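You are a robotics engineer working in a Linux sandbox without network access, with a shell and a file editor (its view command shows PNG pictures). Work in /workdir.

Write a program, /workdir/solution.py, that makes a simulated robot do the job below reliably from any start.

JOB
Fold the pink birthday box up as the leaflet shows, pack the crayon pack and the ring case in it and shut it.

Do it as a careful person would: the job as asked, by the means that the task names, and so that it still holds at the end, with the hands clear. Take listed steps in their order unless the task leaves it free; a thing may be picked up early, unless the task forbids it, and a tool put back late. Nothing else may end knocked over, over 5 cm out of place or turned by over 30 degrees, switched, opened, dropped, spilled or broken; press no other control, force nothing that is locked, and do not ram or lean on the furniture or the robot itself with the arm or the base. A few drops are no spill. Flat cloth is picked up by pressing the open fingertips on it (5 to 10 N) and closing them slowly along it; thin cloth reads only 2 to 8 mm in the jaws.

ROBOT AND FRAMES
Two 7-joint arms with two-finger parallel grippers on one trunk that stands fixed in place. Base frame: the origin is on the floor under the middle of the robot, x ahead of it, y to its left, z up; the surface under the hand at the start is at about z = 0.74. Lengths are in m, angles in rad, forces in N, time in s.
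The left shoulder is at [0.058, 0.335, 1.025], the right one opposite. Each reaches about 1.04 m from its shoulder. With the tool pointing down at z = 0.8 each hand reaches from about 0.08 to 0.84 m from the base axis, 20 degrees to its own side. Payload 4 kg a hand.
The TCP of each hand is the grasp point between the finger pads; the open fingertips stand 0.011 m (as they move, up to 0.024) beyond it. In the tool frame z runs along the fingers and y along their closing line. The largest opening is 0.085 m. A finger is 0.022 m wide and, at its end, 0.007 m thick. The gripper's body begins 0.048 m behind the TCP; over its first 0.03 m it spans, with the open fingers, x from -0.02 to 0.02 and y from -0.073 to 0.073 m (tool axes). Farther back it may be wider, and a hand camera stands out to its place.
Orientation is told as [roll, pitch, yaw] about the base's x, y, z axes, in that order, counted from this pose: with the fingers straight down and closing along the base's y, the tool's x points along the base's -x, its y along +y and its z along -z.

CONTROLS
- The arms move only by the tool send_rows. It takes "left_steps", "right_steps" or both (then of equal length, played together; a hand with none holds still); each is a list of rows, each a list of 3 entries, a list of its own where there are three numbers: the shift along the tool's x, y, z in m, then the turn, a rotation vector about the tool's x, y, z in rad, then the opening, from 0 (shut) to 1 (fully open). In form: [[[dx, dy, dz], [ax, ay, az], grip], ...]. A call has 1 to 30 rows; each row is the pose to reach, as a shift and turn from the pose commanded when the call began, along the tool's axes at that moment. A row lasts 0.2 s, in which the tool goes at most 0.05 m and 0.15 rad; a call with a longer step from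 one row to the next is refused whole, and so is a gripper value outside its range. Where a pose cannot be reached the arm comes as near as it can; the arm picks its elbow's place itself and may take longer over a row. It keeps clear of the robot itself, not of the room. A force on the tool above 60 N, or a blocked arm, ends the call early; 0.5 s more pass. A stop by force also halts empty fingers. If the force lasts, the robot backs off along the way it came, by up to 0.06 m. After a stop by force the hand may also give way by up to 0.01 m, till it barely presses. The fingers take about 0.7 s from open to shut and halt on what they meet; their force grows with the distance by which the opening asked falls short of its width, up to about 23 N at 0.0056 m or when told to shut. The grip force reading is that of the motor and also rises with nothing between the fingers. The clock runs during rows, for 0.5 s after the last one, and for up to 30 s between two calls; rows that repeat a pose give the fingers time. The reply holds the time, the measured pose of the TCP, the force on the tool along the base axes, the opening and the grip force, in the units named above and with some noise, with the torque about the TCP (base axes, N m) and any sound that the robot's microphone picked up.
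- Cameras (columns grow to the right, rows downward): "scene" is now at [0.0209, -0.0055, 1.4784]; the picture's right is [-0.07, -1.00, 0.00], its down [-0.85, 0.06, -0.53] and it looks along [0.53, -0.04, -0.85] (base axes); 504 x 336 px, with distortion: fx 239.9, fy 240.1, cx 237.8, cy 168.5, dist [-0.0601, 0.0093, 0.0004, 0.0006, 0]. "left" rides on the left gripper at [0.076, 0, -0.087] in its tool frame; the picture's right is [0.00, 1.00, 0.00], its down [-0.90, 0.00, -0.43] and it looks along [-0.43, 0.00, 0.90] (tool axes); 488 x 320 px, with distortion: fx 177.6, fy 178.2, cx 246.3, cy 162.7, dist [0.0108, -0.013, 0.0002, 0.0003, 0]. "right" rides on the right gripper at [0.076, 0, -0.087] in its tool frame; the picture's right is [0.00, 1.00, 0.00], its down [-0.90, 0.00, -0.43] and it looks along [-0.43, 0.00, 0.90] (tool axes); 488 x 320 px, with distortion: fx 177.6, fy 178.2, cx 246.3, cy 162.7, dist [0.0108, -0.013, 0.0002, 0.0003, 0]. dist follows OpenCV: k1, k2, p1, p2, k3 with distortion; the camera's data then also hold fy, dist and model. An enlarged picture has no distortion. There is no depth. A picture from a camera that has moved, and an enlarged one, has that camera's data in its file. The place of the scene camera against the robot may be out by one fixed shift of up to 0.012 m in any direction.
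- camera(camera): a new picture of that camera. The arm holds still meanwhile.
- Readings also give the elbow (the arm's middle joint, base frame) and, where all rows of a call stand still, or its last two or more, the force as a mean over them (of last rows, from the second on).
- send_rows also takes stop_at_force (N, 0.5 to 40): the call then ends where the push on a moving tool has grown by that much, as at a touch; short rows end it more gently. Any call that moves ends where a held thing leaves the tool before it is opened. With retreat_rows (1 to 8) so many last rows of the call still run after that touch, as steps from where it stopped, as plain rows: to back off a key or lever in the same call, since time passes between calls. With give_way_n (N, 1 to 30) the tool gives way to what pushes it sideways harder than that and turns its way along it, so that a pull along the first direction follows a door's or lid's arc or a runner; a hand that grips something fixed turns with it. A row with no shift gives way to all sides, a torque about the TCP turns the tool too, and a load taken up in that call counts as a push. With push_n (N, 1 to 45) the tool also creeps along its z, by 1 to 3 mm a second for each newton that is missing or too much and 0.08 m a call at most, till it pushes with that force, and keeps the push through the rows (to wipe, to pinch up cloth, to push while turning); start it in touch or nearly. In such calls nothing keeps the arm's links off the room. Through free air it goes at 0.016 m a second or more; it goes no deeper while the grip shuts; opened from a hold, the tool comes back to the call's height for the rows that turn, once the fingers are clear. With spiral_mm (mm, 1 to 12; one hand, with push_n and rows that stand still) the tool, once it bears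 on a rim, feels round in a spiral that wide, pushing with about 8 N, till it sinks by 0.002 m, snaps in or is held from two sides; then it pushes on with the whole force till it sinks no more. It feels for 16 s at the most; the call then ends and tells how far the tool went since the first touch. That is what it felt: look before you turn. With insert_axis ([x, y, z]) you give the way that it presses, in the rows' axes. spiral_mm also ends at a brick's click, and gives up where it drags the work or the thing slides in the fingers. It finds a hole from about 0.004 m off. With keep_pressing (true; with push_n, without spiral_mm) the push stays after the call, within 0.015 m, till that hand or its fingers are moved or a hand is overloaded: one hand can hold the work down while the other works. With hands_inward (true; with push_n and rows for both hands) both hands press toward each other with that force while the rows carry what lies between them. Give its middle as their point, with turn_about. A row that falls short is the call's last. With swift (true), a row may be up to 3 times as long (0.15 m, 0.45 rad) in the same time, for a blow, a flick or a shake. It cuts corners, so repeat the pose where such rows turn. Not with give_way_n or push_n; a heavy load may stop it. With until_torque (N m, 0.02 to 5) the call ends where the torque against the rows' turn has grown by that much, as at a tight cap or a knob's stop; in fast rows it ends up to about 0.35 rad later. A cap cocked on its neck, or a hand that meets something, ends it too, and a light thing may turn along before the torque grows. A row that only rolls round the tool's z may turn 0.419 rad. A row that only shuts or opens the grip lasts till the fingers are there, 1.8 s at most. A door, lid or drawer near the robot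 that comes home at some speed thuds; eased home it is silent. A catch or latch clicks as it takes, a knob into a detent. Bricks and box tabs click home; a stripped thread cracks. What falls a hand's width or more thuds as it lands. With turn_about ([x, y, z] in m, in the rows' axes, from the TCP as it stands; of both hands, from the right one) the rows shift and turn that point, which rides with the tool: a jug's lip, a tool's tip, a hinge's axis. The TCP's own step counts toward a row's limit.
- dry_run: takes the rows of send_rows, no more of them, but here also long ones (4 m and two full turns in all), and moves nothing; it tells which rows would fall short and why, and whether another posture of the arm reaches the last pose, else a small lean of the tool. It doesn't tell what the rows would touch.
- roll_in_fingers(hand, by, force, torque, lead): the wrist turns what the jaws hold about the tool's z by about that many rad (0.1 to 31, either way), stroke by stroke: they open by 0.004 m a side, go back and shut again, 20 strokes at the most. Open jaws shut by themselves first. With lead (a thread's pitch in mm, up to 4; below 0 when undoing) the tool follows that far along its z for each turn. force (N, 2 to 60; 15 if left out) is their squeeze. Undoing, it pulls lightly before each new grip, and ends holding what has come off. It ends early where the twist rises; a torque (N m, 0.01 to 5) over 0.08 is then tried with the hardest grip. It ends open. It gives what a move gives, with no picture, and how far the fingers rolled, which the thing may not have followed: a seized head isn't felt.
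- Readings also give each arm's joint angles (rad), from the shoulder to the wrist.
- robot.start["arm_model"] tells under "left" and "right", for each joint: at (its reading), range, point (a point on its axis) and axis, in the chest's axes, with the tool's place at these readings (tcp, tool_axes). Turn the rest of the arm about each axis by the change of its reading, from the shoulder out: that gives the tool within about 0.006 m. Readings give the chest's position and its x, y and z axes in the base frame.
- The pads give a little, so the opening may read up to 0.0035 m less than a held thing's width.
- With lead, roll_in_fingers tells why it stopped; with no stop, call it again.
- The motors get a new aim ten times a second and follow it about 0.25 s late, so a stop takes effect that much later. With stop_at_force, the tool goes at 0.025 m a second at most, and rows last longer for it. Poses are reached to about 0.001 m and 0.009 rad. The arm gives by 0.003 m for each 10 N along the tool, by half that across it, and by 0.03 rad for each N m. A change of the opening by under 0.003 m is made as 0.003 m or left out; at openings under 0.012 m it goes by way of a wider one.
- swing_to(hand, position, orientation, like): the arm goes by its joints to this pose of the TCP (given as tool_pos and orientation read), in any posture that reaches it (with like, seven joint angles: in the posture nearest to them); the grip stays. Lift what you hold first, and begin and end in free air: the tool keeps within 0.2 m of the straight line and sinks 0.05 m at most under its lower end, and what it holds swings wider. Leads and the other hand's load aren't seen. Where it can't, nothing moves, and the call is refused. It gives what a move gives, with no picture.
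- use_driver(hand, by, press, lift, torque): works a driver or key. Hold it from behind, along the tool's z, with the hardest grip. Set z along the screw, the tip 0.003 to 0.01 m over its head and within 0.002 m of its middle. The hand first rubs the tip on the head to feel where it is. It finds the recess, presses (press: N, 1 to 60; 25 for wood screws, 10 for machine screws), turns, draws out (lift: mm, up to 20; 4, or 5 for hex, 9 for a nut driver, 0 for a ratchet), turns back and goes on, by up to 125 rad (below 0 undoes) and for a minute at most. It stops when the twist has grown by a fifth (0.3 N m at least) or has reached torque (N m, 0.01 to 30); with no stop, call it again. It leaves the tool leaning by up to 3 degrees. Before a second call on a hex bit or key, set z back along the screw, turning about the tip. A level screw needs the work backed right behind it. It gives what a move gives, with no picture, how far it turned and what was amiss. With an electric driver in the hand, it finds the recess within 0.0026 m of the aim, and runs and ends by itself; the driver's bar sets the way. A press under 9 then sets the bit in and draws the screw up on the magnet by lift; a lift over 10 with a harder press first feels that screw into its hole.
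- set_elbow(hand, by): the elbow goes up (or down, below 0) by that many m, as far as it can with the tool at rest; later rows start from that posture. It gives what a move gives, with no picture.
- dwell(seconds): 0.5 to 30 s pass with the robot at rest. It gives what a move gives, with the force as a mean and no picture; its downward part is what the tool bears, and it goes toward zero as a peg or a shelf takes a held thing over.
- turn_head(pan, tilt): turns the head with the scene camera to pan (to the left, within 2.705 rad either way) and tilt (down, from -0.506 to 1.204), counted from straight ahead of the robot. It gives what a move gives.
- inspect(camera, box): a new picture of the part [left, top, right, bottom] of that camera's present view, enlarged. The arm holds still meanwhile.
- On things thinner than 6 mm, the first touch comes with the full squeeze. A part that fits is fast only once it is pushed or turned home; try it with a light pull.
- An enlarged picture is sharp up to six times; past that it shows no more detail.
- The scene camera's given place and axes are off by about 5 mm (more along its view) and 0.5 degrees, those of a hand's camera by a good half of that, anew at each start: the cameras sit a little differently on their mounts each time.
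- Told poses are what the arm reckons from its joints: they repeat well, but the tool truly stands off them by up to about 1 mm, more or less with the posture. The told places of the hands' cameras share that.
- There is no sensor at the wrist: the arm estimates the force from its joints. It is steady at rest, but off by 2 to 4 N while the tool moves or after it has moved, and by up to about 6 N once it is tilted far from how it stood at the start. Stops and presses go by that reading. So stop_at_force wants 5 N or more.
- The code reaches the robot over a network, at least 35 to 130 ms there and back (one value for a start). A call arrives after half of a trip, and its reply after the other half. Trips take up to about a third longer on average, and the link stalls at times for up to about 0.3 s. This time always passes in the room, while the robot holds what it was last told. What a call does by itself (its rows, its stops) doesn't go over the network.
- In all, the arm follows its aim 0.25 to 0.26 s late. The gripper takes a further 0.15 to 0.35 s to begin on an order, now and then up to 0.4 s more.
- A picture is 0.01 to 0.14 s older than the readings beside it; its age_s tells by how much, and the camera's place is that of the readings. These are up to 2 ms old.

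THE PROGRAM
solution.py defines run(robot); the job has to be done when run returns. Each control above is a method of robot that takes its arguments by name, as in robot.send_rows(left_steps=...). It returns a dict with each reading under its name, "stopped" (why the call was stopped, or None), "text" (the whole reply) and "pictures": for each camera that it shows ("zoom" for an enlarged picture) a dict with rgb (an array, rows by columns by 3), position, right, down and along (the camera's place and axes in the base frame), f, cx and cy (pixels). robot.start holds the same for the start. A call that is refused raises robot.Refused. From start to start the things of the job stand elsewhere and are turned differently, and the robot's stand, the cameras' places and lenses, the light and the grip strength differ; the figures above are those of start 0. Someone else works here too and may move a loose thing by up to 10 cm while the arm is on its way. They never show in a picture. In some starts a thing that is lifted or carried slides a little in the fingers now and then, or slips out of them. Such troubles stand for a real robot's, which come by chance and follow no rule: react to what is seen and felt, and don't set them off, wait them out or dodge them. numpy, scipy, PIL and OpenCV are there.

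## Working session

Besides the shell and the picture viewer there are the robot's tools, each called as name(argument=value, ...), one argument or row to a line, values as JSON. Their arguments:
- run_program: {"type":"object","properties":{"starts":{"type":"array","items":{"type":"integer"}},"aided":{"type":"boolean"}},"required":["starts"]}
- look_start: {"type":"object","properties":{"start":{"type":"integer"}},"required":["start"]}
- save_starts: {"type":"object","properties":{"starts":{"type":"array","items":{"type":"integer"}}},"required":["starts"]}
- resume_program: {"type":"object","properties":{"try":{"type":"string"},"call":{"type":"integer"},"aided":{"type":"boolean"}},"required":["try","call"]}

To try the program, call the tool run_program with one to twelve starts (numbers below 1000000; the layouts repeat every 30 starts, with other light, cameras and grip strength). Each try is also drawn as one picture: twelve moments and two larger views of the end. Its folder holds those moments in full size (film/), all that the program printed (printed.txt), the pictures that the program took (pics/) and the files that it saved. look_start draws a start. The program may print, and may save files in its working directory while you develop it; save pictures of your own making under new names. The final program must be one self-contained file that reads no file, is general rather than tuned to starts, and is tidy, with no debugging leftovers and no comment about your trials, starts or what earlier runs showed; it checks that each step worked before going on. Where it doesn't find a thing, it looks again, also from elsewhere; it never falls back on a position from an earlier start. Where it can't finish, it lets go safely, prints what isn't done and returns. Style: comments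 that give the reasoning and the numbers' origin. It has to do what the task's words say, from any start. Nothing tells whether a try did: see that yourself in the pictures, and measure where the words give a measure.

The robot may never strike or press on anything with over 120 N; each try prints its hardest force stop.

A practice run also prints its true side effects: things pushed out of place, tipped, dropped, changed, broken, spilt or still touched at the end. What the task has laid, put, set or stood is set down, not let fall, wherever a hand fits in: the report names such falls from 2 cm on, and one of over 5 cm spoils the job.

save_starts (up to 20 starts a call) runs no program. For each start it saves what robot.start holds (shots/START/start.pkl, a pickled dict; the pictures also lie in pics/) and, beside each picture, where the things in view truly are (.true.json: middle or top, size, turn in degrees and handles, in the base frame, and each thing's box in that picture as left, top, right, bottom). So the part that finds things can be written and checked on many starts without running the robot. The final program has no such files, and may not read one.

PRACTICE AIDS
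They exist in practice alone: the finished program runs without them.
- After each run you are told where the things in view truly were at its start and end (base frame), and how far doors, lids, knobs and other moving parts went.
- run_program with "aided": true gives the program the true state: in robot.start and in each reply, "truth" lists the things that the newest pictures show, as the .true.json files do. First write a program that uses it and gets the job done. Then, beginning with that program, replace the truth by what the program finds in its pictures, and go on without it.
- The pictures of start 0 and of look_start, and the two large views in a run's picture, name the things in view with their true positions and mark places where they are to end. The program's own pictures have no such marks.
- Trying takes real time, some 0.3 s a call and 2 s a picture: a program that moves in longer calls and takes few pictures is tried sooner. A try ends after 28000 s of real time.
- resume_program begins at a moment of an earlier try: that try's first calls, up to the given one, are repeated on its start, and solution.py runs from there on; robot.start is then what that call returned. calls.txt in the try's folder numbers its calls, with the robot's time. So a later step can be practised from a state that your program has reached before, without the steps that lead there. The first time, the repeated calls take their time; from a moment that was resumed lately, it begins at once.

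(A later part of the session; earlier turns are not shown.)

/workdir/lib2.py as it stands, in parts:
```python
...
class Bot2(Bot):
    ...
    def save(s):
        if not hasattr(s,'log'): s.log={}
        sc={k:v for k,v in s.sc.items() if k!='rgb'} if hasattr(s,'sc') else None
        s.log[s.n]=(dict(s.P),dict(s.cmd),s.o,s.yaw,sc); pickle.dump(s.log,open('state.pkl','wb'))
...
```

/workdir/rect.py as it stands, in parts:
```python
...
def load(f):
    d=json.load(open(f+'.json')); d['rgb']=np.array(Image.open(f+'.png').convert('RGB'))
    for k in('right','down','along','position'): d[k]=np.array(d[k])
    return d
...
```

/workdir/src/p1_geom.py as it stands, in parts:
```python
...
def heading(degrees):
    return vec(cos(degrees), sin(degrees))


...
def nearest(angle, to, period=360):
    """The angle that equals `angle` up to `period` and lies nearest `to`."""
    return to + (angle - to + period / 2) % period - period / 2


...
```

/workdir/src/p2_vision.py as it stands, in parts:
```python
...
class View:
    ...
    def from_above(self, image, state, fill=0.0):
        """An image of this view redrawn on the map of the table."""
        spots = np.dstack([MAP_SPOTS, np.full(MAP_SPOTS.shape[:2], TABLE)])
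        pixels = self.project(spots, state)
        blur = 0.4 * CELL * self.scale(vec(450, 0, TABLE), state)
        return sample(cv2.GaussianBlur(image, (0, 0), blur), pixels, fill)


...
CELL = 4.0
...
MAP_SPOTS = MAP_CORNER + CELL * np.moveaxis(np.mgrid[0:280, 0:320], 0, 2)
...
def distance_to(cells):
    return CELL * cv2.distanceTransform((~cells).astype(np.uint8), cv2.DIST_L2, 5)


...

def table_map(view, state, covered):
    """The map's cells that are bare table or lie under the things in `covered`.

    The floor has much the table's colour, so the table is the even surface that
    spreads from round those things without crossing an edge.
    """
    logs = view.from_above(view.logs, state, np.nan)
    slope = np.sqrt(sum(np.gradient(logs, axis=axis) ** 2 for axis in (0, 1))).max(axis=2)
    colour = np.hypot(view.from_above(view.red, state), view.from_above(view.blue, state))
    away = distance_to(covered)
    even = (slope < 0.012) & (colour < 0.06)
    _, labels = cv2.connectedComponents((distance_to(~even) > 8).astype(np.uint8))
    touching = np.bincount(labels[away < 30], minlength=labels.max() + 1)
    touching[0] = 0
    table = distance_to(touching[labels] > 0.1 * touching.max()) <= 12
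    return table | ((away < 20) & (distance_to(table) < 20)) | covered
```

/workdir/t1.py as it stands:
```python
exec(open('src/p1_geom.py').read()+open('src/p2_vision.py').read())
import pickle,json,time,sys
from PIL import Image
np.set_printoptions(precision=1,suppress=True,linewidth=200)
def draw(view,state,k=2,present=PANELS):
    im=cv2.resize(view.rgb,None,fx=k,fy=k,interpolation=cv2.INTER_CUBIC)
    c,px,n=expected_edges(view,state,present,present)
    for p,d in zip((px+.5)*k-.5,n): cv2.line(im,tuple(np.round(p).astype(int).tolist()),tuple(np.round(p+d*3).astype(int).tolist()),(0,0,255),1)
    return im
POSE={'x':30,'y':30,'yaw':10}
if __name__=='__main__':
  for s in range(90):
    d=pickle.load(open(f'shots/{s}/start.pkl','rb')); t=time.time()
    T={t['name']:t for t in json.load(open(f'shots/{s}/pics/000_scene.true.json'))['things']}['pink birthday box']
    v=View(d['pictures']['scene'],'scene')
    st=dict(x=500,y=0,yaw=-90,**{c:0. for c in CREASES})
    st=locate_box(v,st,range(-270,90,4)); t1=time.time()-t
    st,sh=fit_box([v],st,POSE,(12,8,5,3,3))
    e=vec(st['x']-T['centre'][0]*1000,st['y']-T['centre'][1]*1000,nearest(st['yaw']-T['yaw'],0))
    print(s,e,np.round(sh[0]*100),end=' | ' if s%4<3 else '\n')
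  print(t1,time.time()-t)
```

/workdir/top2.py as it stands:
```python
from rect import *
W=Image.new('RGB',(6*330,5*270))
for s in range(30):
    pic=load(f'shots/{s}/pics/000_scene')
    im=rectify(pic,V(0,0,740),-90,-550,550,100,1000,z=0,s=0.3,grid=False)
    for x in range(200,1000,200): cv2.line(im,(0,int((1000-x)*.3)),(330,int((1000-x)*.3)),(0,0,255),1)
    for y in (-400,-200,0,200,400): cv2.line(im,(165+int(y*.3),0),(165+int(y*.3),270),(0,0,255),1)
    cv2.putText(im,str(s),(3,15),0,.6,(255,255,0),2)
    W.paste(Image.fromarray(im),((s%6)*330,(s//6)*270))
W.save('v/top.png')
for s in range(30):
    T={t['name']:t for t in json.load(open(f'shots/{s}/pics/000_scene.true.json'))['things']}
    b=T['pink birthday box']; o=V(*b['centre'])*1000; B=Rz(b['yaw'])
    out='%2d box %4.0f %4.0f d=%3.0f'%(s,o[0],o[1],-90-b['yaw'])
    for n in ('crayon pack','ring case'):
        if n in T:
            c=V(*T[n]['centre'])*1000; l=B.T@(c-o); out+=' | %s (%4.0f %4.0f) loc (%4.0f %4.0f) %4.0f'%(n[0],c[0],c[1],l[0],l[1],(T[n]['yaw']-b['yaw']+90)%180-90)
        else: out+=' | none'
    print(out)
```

View /workdir/runs/037_start21/film.png

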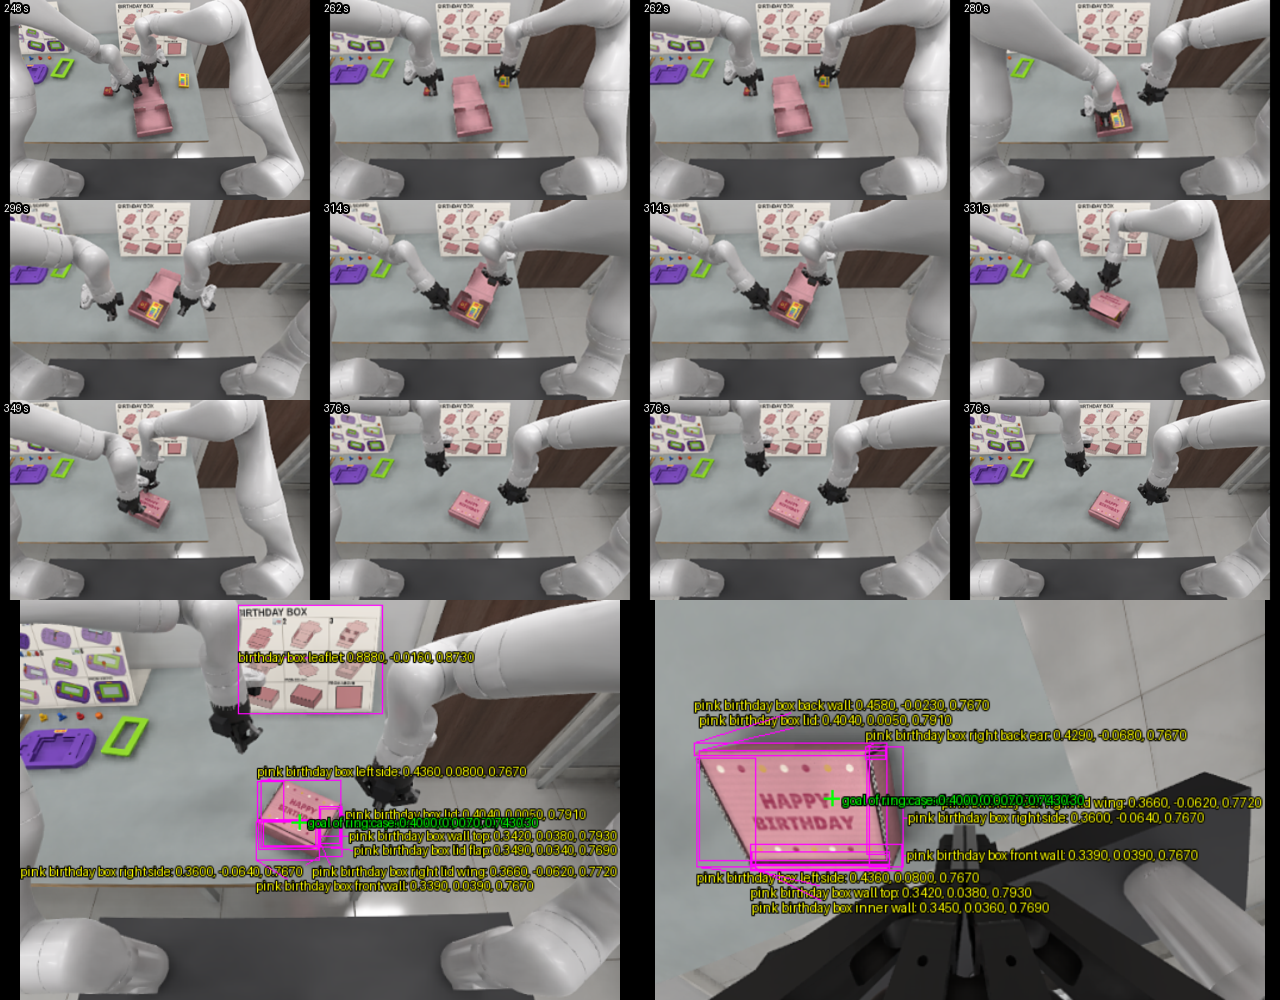

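```bash
cd /workdir; python top2.py; python - <<'E'
import pickle,json
d=pickle.load(open('shots/21/start.pkl','rb'))
print([k for k in d])
print(d['arm_model']['right'])
T=json.load(open('shots/21/pics/000_scene.true.json'))['things']
for t in T[:6]: print(t)
print([t['name'] for t in T])
E
```

```text
 0 box  500  -11 d= 31 | c ( 434 -213) loc ( 207   47)  -78 | r ( 589  204) loc (-230  -34)  -72
 1 box  494  -73 d= 32 | c ( 425 -277) loc ( 210   50)  -24 | r ( 400  224) loc (-202 -237)  -66
 2 box  524   -5 d= 59 | c ( 375 -144) loc ( 199   42)  -26 | r ( 745  146) loc (-267  -16)   22
 3 box  486 -108 d= 36 | c ( 583 -314) loc ( 110  200)   72 | r ( 697    9) loc (-219  102)   24
 4 box  428   48 d=-28 | c ( 527 -171) loc ( 240  -15)  -52 | r ( 525  324) loc (-198  215)   63
 5 box  440  -54 d=-22 | c ( 525 -266) loc ( 228   -1)  -52 | r ( 602  186) loc (-162  240)   84
 6 box  440  -36 d=-36 | c ( 387 -228) loc ( 124 -156)   -5 | r ( 456  190) loc (-173  146)  -89
 7 box  465   -2 d=-19 | c ( 465 -213) loc ( 200  -69)  -49 | r ( 678  229) loc (-149  277)   10
 8 box  384   20 d= 10 | c ( 334 -248) loc ( 273   -3)  -47 | r ( 354  221) loc (-193  -64)   68
 9 box  501  -62 d=-39 | c ( 565 -268) loc ( 200  -80)    7 | r ( 519  238) loc (-222  203)  -42
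10 box  580   37 d= 77 | c ( 590 -239) loc (  52  271)  -71 | r ( 820  160) loc (-262  -66)  -52
11 box  400 -104 d= 21 | c ( 333 -307) loc ( 214   10)   76 | r ( 333  151) loc (-214 -154)   47
12 box  421 -121 d=-30 | c ( 415 -319) loc ( 168 -104)  -56 | r ( 393  112) loc (-216   92)   45
13 box  477  -67 d=-19 | c ( 502 -287) loc ( 216  -48)   52 | r ( 454  177) loc (-238   58)   26
14 box  540  -32 d=  7 | c ( 529 -276) loc ( 244   19)   54 | r ( 647  158) loc (-202   83)   51
15 box  403  -77 d= 30 | c ( 473 -331) loc ( 185  188)   64 | r ( 607   26) loc (-191  125)   77
16 box  446 -113 d=-16 | c ( 631 -258) loc ( 190  138)  -66 | r ( 375  140) loc (-263    1)   70
17 box  452    4 d= 24 | c ( 469 -276) loc ( 249  129)   53 | r ( 621  175) loc (-225   85)   62
18 box  437   63 d= -1 | c ( 469 -144) loc ( 208   28)  -69 | r ( 399  295) loc (-233  -34)  -17
19 box  408  -14 d=-15 | c ( 489 -204) loc ( 204   29)   50 | r ( 479  186) loc (-175  120)  -17
20 box  481  -69 d= -3 | c ( 581 -248) loc ( 184   90)   54 | r ( 584  180) loc (-243  116)   72
21 box  436   11 d= -9 | c ( 588 -187) loc ( 219  119)   75 | r ( 516  233) loc (-207  114)   78
22 box  427   66 d= -6 | c ( 509 -207) loc ( 280   53)   39 | r ( 462  304) loc (-233   60)   62
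23 box  415   43 d= 23 | c ( 493 -211) loc ( 203  171)  -87 | r ( 462  237) loc (-197  -33)   29
24 box  438  -43 d= -4 | c ( 552 -334) loc ( 298   93)  -35 | r ( 631  164) loc (-193  207)  -40
25 box  483  -98 d= 36 | c ( 595 -268) loc (  72  191)   86 | r ( 491  154) loc (-209 -142)  -16
26 box  537   13 d=  5 | c ( 508 -294) loc ( 308   -2)   79 | r ( 579  247) loc (-237   21)   43
27 box  469   -2 d=-21 | c ( 634 -246) loc ( 287   67)   21 | r ( 404  204) loc (-216   13)   45
28 box  459   78 d=  8 | c ( 483 -128) loc ( 201   52)   81 | r ( 430  327) loc (-243  -63)  -73
29 box  498   43 d=-24 | c ( 390 -185) loc ( 164 -191)  -62 | r ( 499  258) loc (-196   88)  -17
['stopped', 'text', 't', 'left_tool_pos', 'left_orientation', 'left_contact_force', 'left_torque', 'left_width', 'left_gripper_force', 'left_joint angles', 'left_elbow', 'right_tool_pos', 'right_orientation', 'right_contact_force', 'right_torque', 'right_width', 'right_gripper_force', 'right_joint angles', 'right_elbow', 'chest position', 'chest axes', 'head pan, tilt', 'pictures', 'arm_model']
{'at': [0.00785, 0.35919, -0.66881, 1.4666, 0.22253, 1.38963, 2.45917], 'range': [[-3.05433, 3.05433], [-2.19911, 2.19911], [-3.05433, 3.05433], [0.03491, 2.53073], [-3.05433, 3.05433], [-2.04204, 2.04204], [-3.05433, 3.05433]], 'point': [[0.06, -0.33, -0.1284], [0.06, -0.3354, 0.0], [0.1341, -0.3412, 0.1969], [0.2043, -0.3356, 0.3953], [0.3594, -0.2008, 0.3598], [0.44, -0.1347, 0.341], [0.4402, -0.1342, 0.1736]], 'axis': [[0.0, 0.0, 1.0], [-0.0079, 1.0, 0.0], [-0.3516, -0.0028, -0.9362], [-0.5867, 0.78, 0.218], [-0.7622, -0.6227, 0.177], [-0.6326, 0.7745, 0.0008], [-0.002, -0.0027, 1.0]], 'slides': [False, False, False, False, False, False, False], 'tcp': [0.4405, -0.1338, 0.0315], 'tool_axes': [[-1.0, -0.0026, -0.002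], [-0.0026, 1.0, 0.0027], [0.002, 0.0027, -1.0]]}
{'name': 'pink birthday box', 'centre': [0.436, 0.011, 0.741], 'size': [0.163, 0.133, 0.003], 'yaw': -81.0, 'tilt': 0, 'foot_top_z': [0.74, 0.743], 'box': [197, 161, 257, 208]}
{'name': 'crayon pack', 'centre': [0.588, -0.187, 0.748], 'size': [0.092, 0.055, 0.017], 'yaw': 174.0, 'tilt': 0, 'foot_top_z': [0.74, 0.757], 'box': [273, 129, 291, 153]}
{'name': 'pink birthday box inside', 'top': [0.438, 0.012, 0.743], 'size': [0.136, 0.096], 'yaw': -81.0}
{'name': 'ring case', 'centre': [0.516, 0.233, 0.753], 'size': [0.05, 0.05, 0.026], 'yaw': -3.0, 'tilt': 0, 'foot_top_z': [0.74, 0.766], 'box': [148, 156, 166, 172]}
{'name': 'pink birthday box right side', 'centre': [0.453, -0.094, 0.741], 'moves': 'turns', 'axis': [-0.99, -0.16, 0.0], 'pivot': [0.449, -0.069, 0.741], 'now': -0.0, 'shut_open': [90.0, 0.0], 'box': [247, 159, 272, 196]}
{'name': 'pink birthday box right front ear', 'centre': [0.362, -0.109, 0.741], 'handles': [[0.339, -0.108, 0.741]], 'moves': 'turns', 'axis': [-0.16, 0.99, 0.0], 'pivot': [0.391, -0.105, 0.741], 'now': -0.0, 'shut_open': [90.0, 0.0], 'box': [258, 192, 276, 214]}
['pink birthday box', 'crayon pack', 'pink birthday box inside', 'ring case', 'pink birthday box right side', 'pink birthday box right front ear', 'pink birthday box left side', 'pink birthday box right back ear', 'pink birthday box left back ear', 'pink birthday box left front ear', 'pink birthday box front wall', 'pink birthday box wall top', 'pink birthday box back wall', 'pink birthday box inner wall', 'pink birthday box right lid wing', 'pink birthday box left lid wing']
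```

View /workdir/v/top.png

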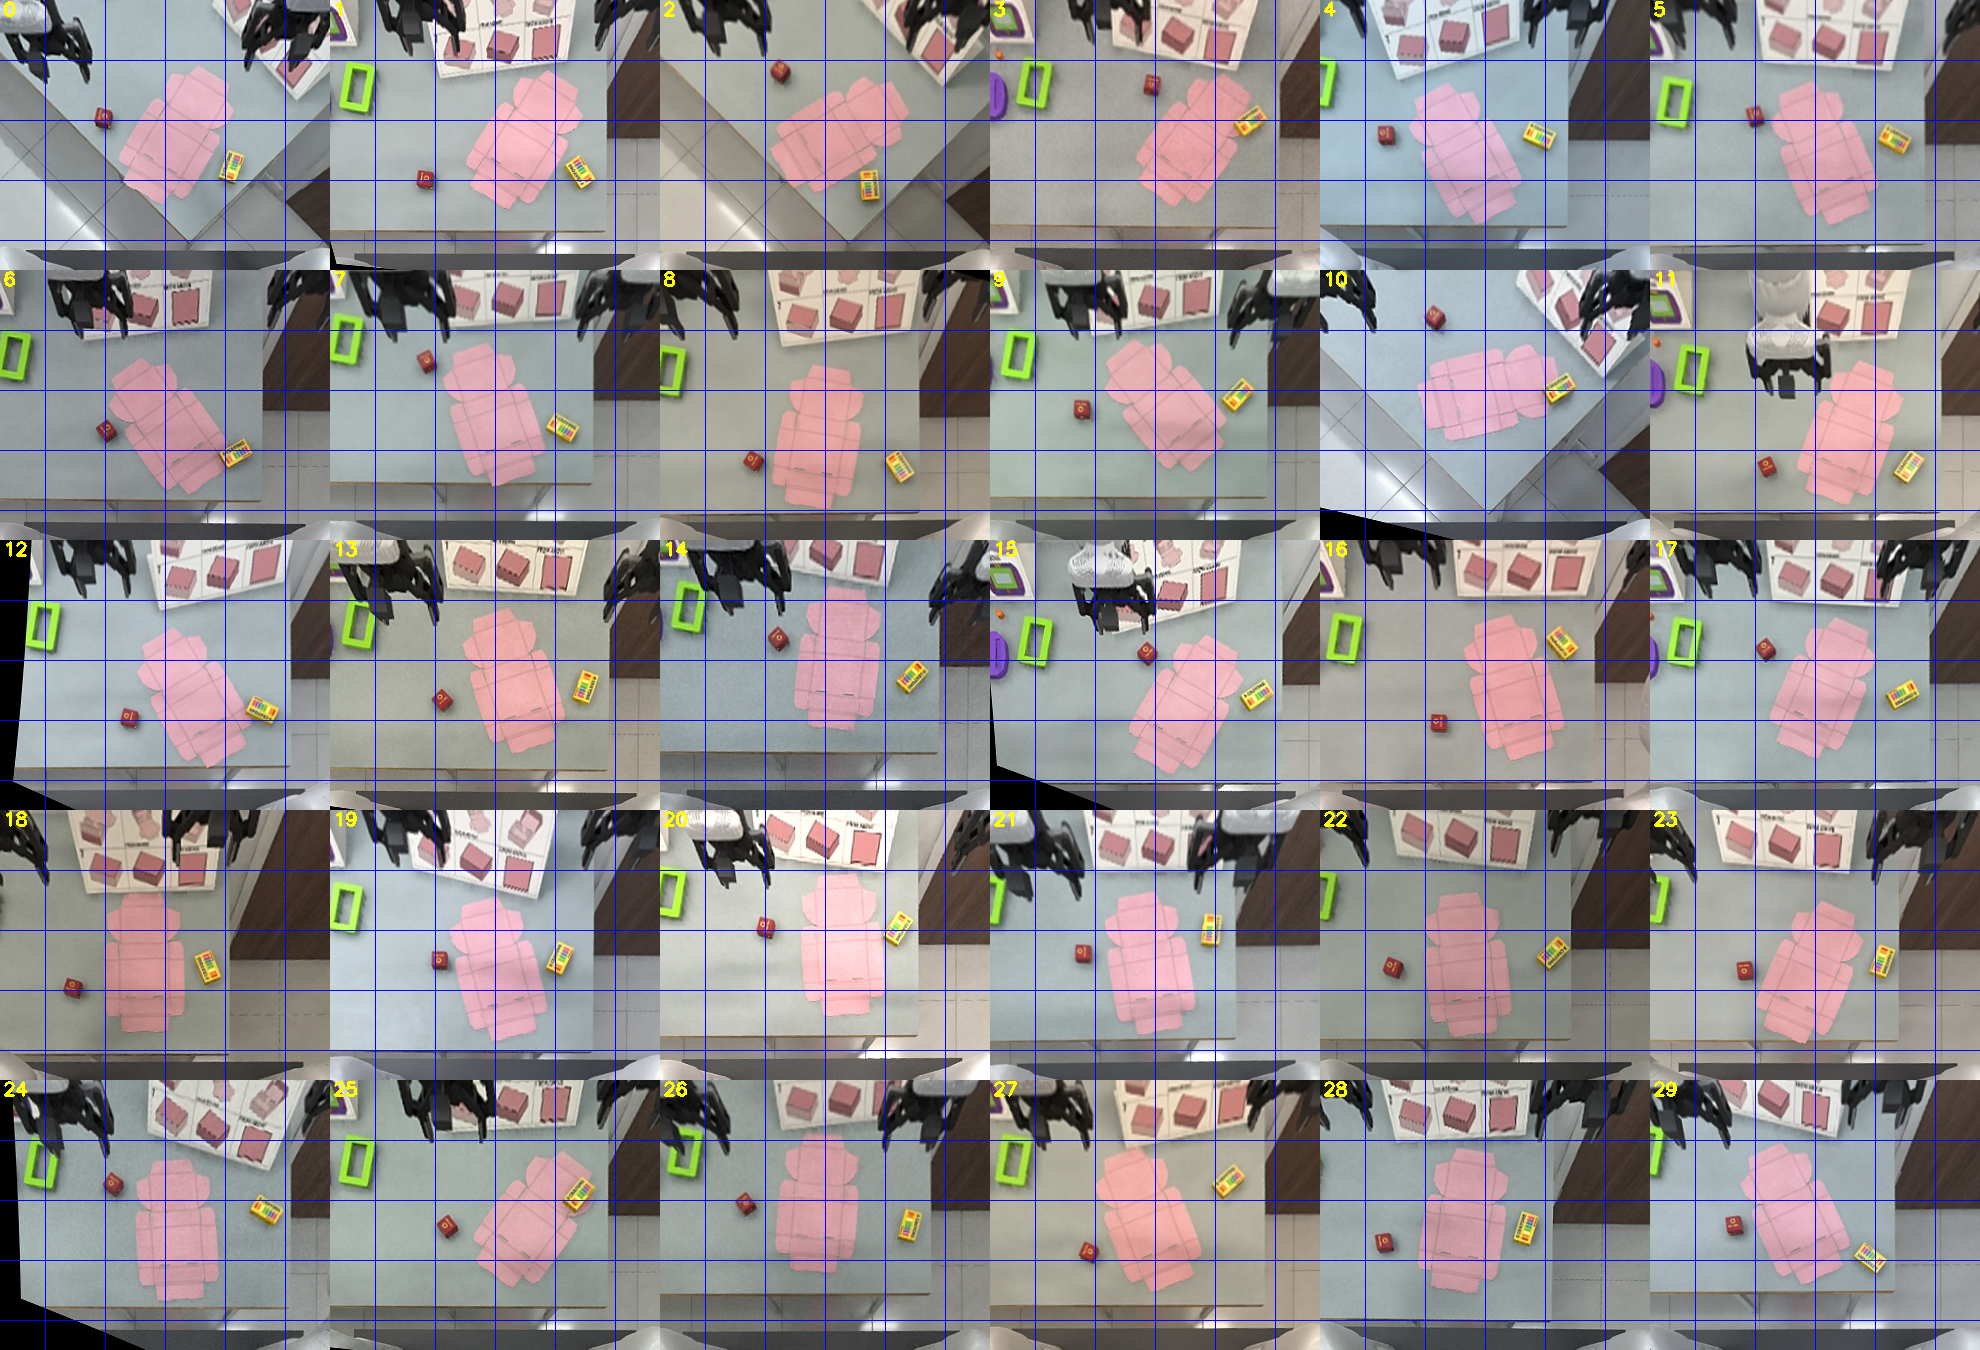

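```bash
cd /workdir; ls runs/036_start21/pics | head -20; python - <<'E'
import json,glob
from PIL import Image
for f in sorted(glob.glob('/workdir/runs/036_start21/pics/*zoom*.png'))[:3]:
    print(f,Image.open(f).size, {k:v for k,v in json.load(open(f.replace('.png','.json'))).items()})
E
python - <<'E'
import re
s=open('/workdir/src/p2_vision.py').read()
a=s.index('def table_map')
s=s[:a]+'''def table_map(view, state, covered):
    """The map's cells that are bare table or lie under the things in `covered`.

    The floor has much the table's colour, so the table is the even surface that
    spreads from round those things without crossing an edge.
    """
    logs = cv2.GaussianBlur(view.from_above(view.logs, state, np.nan), (0, 0), 0.7)
    slope = np.hypot(*np.gradient(logs, axis=(0, 1))).max(axis=2)
    colour = np.hypot(view.from_above(view.red, state), view.from_above(view.blue, state))
    away = distance_to(covered)
    grain = np.nanmedian(slope[(away > 30) & (away < 80)])
    uneven = ~((slope < max(0.01, 2.5 * grain)) & (colour < 0.08))
    # Specks of grain are no edges.
    _, labels, sizes, _ = cv2.connectedComponentsWithStats(uneven.astype(np.uint8))
    uneven &= sizes[labels, cv2.CC_STAT_AREA] > 12
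    _, labels = cv2.connectedComponents((distance_to(uneven) > 8).astype(np.uint8))
    touching = np.bincount(labels[away < 40], minlength=labels.max() + 1)
    touching[0] = 0
    table = (distance_to(touching[labels] > 0.1 * touching.max()) <= 12) | covered
    # Shadows leave gaps round the things.
    return table | ((away < 50) & (distance_to(distance_to(table) > 30) > 30))
'''
open('/workdir/src/p2_vision.py','w').write(s)
E
python t2.py 0 30 | tail -4
```

```text
145_zoom.json
145_zoom.png
148_zoom.json
148_zoom.png
155_zoom.json
155_zoom.png
162_zoom.json
162_zoom.png
168_zoom.json
168_zoom.png
189_left.json
189_left.png
194_left.json
194_left.png
199_left.json
199_left.png
210_zoom.json
210_zoom.png
/workdir/runs/036_start21/pics/145_zoom.png (504, 332) {'position': [0.0192, -0.0, 1.4773], 'right': [-0.0001, -1.0, 0.0], 'down': [-0.8567, 0.0, -0.5158], 'along': [0.5158, 0.0, -0.8567], 'f': 921.0, 'cx': 251.3, 'cy': 84.7, 'age_s': 0.042}
/workdir/runs/036_start21/pics/148_zoom.png (504, 332) {'position': [0.0197, -0.0001, 1.4773], 'right': [-0.0001, -1.0, -0.0001], 'down': [-0.8569, 0.0001, -0.5154], 'along': [0.5154, 0.0, -0.8569], 'f': 921.0, 'cx': 251.3, 'cy': 84.7, 'age_s': 0.051}
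/workdir/runs/036_start21/pics/155_zoom.png (504, 332) {'position': [0.0198, -0.0, 1.4773], 'right': [-0.0001, -1.0, 0.0], 'down': [-0.8569, 0.0001, -0.5154], 'along': [0.5154, -0.0001, -0.8569], 'f': 921.8, 'cx': 253.5, 'cy': 82.7, 'age_s': 0.02}
27 [-3.5 -2.9  0.2 -9.4 -2.  -4.   1.6 -1.5 -5.1 -0.1  1.4]
[[2.1 1.6 0.2 2.1 1.8 2.2 1.3 2.5 2.9 2.3 1.3]
 [3.8 2.9 0.4 5.6 2.8 4.1 1.6 5.2 5.1 5.6 1.7]
 [6.  4.7 0.6 9.4 5.  5.1 1.8 7.8 5.8 8.6 1.8]] 1.5270068645477295
```

View /workdir/v/m.png

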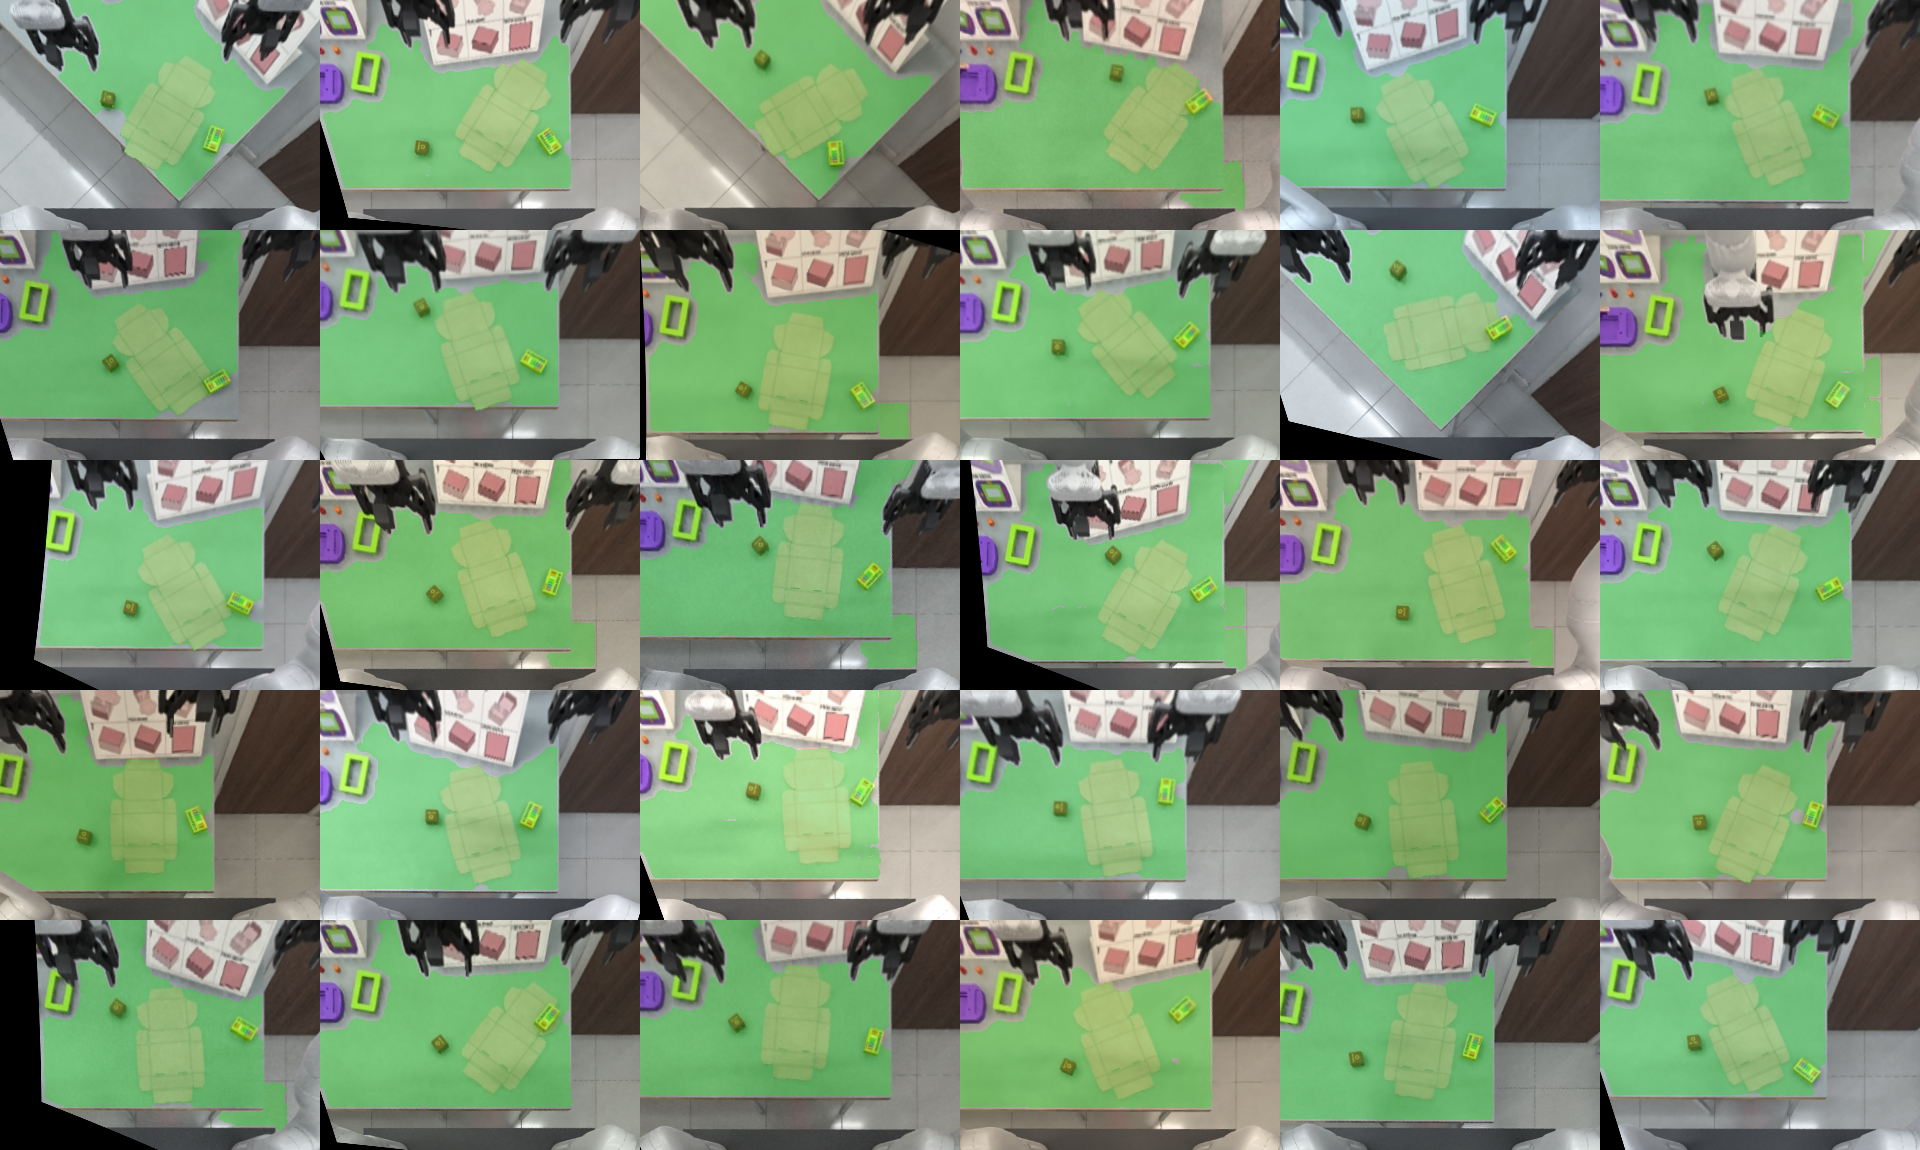

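```bash
cd /workdir; python - <<'E'
s=open('/workdir/src/p2_vision.py').read()
a=s.index('    # Shadows leave gaps')
s=s[:a]+'''    # Shadows leave gaps round the things.
    table |= (away < 50) & (distance_to(distance_to(table) > 30) > 30)
    # A long straight border is the table's edge, also where the floor makes it fade.
    border = ~table & (distance_to(table) < 2.5 * CELL)
    rows, columns = np.indices(table.shape)
    lines = cv2.HoughLines(border.astype(np.uint8), 1, np.radians(0.5), int(200 / CELL))
    for offset, angle in [] if lines is None else lines[:, 0]:
        beyond = columns * np.cos(angle) + rows * np.sin(angle) > offset
        beyond ^= beyond[covered].mean() > 0.5
        if (border & (distance_to(beyond) + distance_to(~beyond) < 1.5 * CELL)).sum() > 300 / CELL:
            table &= ~beyond | covered
            border &= distance_to(~beyond) < 2 * CELL
            border &= distance_to(beyond) > 5 * CELL
    return table
'''
open('/workdir/src/p2_vision.py','w').write(s)
E
python t2.py 0 30 | tail -1
```

```text
 [6.  4.7 0.6 9.4 5.  5.1 1.8 7.8 5.8 8.6 1.8]] 1.5757858753204346
```

View /workdir/v/m.png

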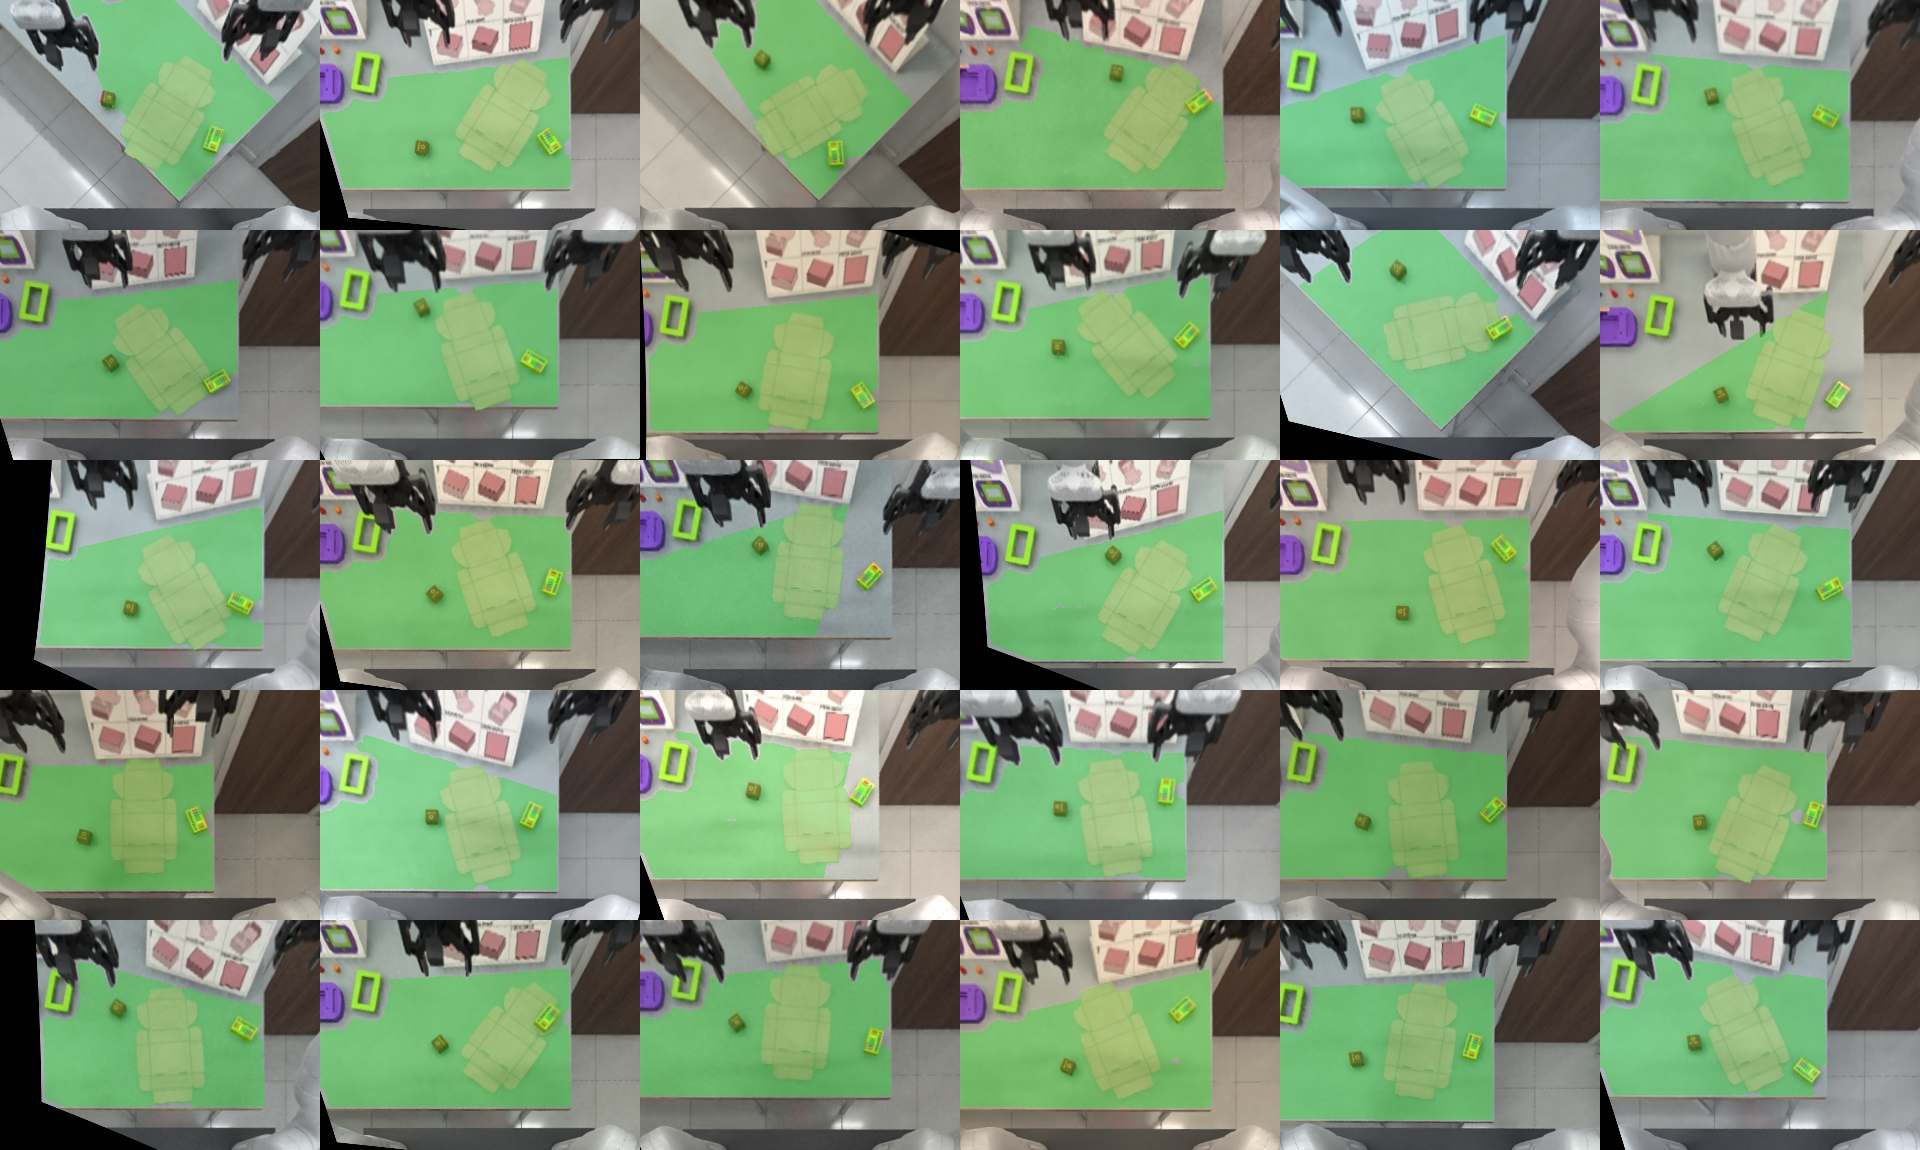

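```bash
cd /workdir; python - <<'E'
s=open('/workdir/src/p2_vision.py').read()
a=s.index('    # A long straight border')
s=s[:a]+'''    return cut_at_straight_borders(table) | covered


def cut_at_straight_borders(table):
    """A long straight border is an edge of the table, also where the floor makes it fade."""
    border = table & (distance_to(~table) < 1.5 * CELL)
    inward = np.dstack(np.gradient(cv2.GaussianBlur(table.astype(np.float32), (0, 0), 2)))[border]
    facing = np.degrees(np.arctan2(-inward[:, 1], -inward[:, 0]))
    spots = MAP_SPOTS[border]
    while True:
        best = 0, None, None
        for angle in np.arange(0, 360, 0.5):
            offsets = np.sort(spots[np.abs(nearest(facing - angle, 0)) < 15] @ heading(angle))
            counts = np.searchsorted(offsets, offsets + 2 * CELL) - np.arange(len(offsets))
            if len(counts) and counts.max() > best[0]:
                best = counts.max(), heading(angle), offsets[counts.argmax()] + 2 * CELL
        count, outward, offset = best
        if count < 180 / CELL:
            return table
        table = table & (MAP_SPOTS @ outward <= offset)
        within = spots @ outward < offset - 4 * CELL
        spots, facing = spots[within], facing[within]
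'''
open('/workdir/src/p2_vision.py','w').write(s)
E
python t2.py 30 60 | tail -1
```

```text
 [ 5.3  3.2  0.5  7.3  7.8  4.8  1.8  8.   6.1 12.4  2. ]] 1.380277156829834
```

View /workdir/v/m.png

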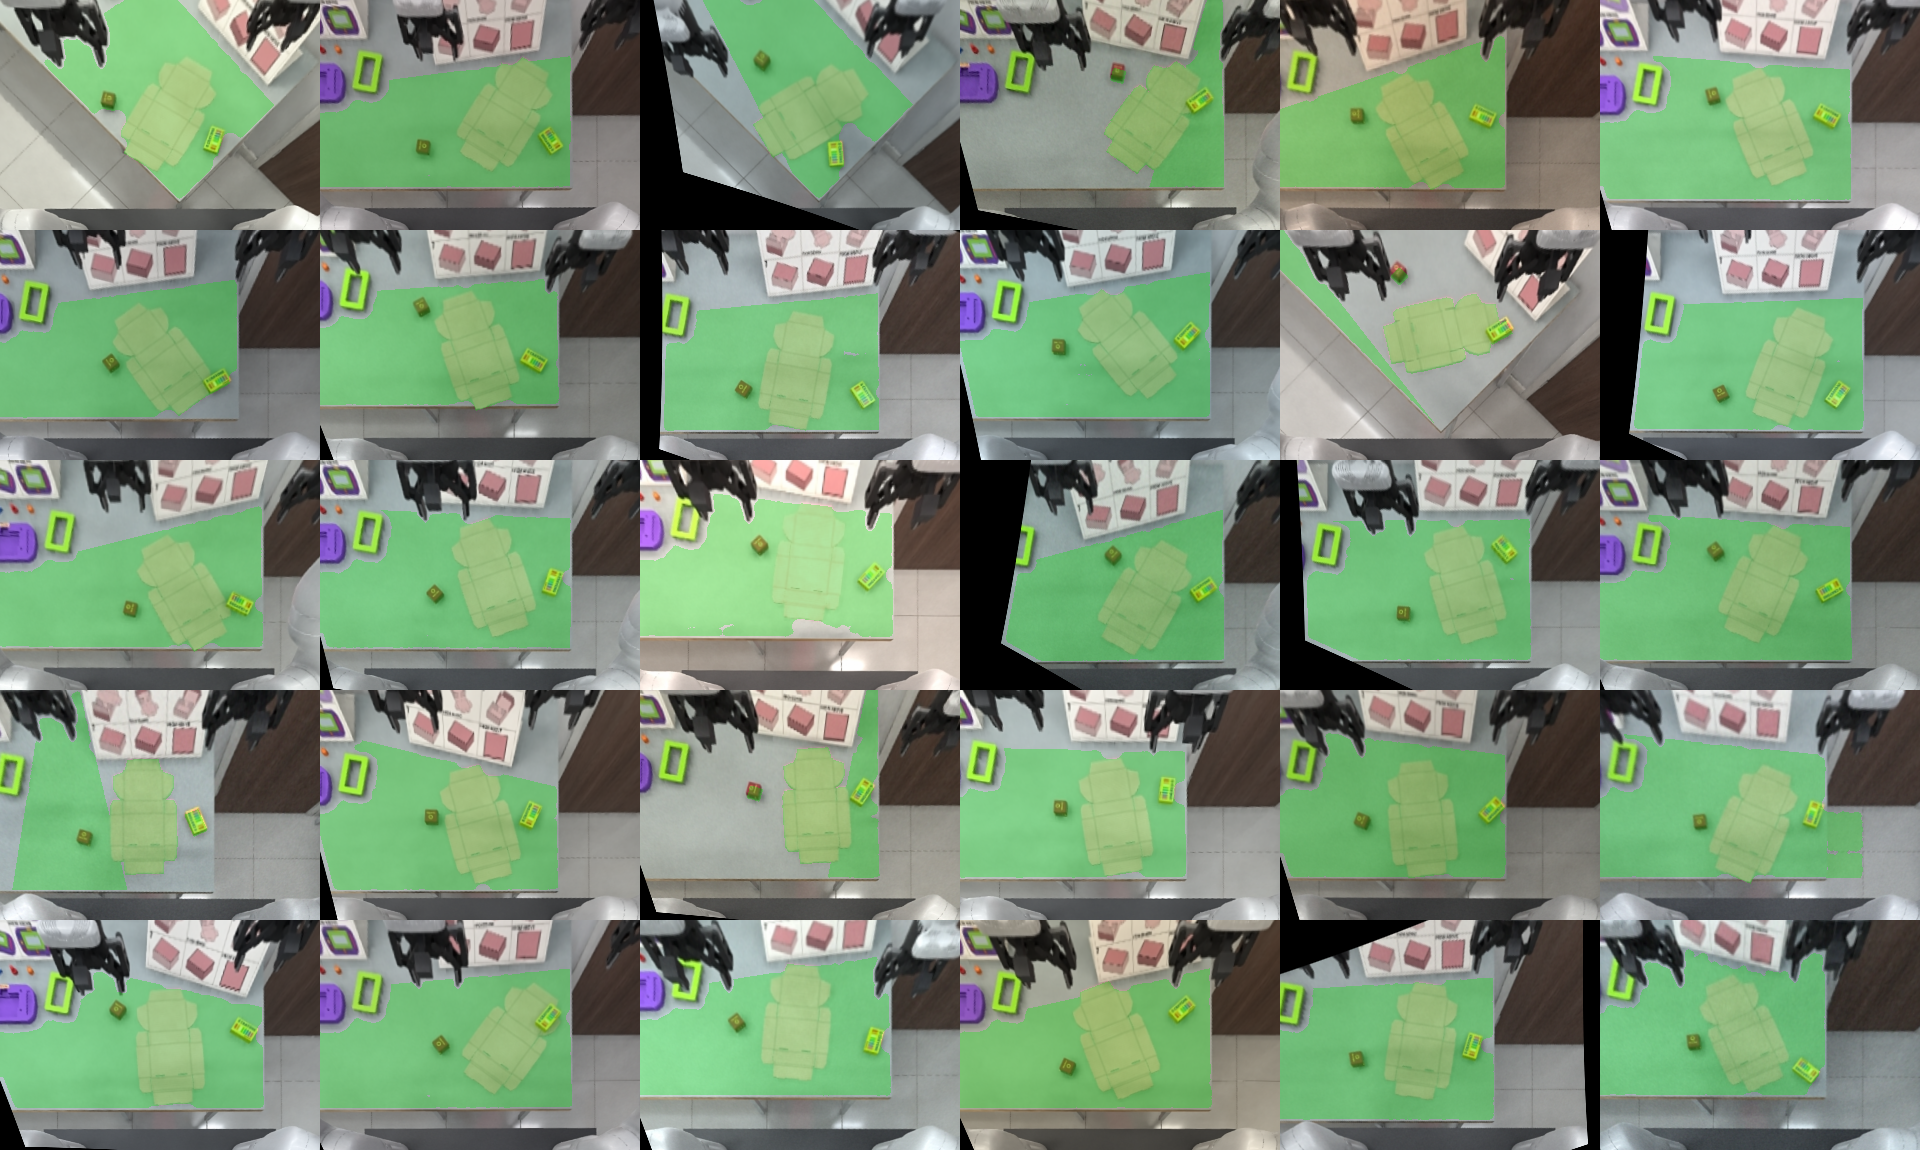

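```bash
cd /workdir; python - <<'E'
s=open('/workdir/src/p2_vision.py').read()
a=s.index('    return cut_at_straight_borders')
s=s[:a]+'''    return cut_at_table_edges(table, covered)


def cut_at_table_edges(table, covered):
    """The table is a rectangle: its edges run on straight where the floor makes them fade."""
    border = table & (distance_to(~table) < 1.5 * CELL)
    inward = np.dstack(np.gradient(cv2.GaussianBlur(table.astype(np.float32), (0, 0), 2)))[border]
    facing = np.degrees(np.arctan2(-inward[:, 1], -inward[:, 0]))
    spots, things = MAP_SPOTS[border], MAP_SPOTS[covered]

    def stretches(angle):
        """Offset and length of the straight borders that face this way, beyond the things."""
        offsets = np.sort(spots[np.abs(nearest(facing - angle, 0)) < 15] @ heading(angle))
        offsets = offsets[offsets > np.percentile(things @ heading(angle), 99)]
        return offsets + 2 * CELL, CELL * (np.searchsorted(offsets, offsets + 2 * CELL) - np.arange(len(offsets)))

    front = max(np.arange(120, 240, 0.5), key=lambda angle: stretches(angle)[1].max(initial=0))
    for angle in (front - 90, front, front + 90):
        offsets, lengths = stretches(angle)
        edge = offsets[lengths > max(120, 0.5 * lengths.max(initial=0))].min(initial=np.inf)
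        table = table & (MAP_SPOTS @ heading(angle) <= edge)
    return table
'''
open('/workdir/src/p2_vision.py','w').write(s)
E
sed -i 's#v/m.png#v/m%s.png#; s#save(\(.*\))#save(\1%sys.argv[1])#' t2.py; (python t2.py 0 30 | tail -1) & python t2.py 30 60 | tail -1; wait; python t2.py 60 90 | tail -1; python - <<'E'
from PIL import Image
ims=[Image.open(f'/workdir/v/m{i}.png').resize((1152,690)) for i in (0,30,60)]
W=Image.new('RGB',(1152,2070))
for i,m in enumerate(ims): W.paste(m,(0,690*i))
W.save('/workdir/v/m.png')
E
```

```text
 [6.  4.7 0.6 9.4 5.  5.1 1.8 7.8 5.8 8.6 1.8]] 1.8351984024047852
 [ 5.3  3.2  0.5  7.3  7.8  4.8  1.8  8.   6.1 12.4  2. ]] 1.876333236694336
 [ 4.2  3.4  0.6  6.2  3.6  5.3  1.8  8.1  6.  10.2  1.9]] 1.7000517845153809
```

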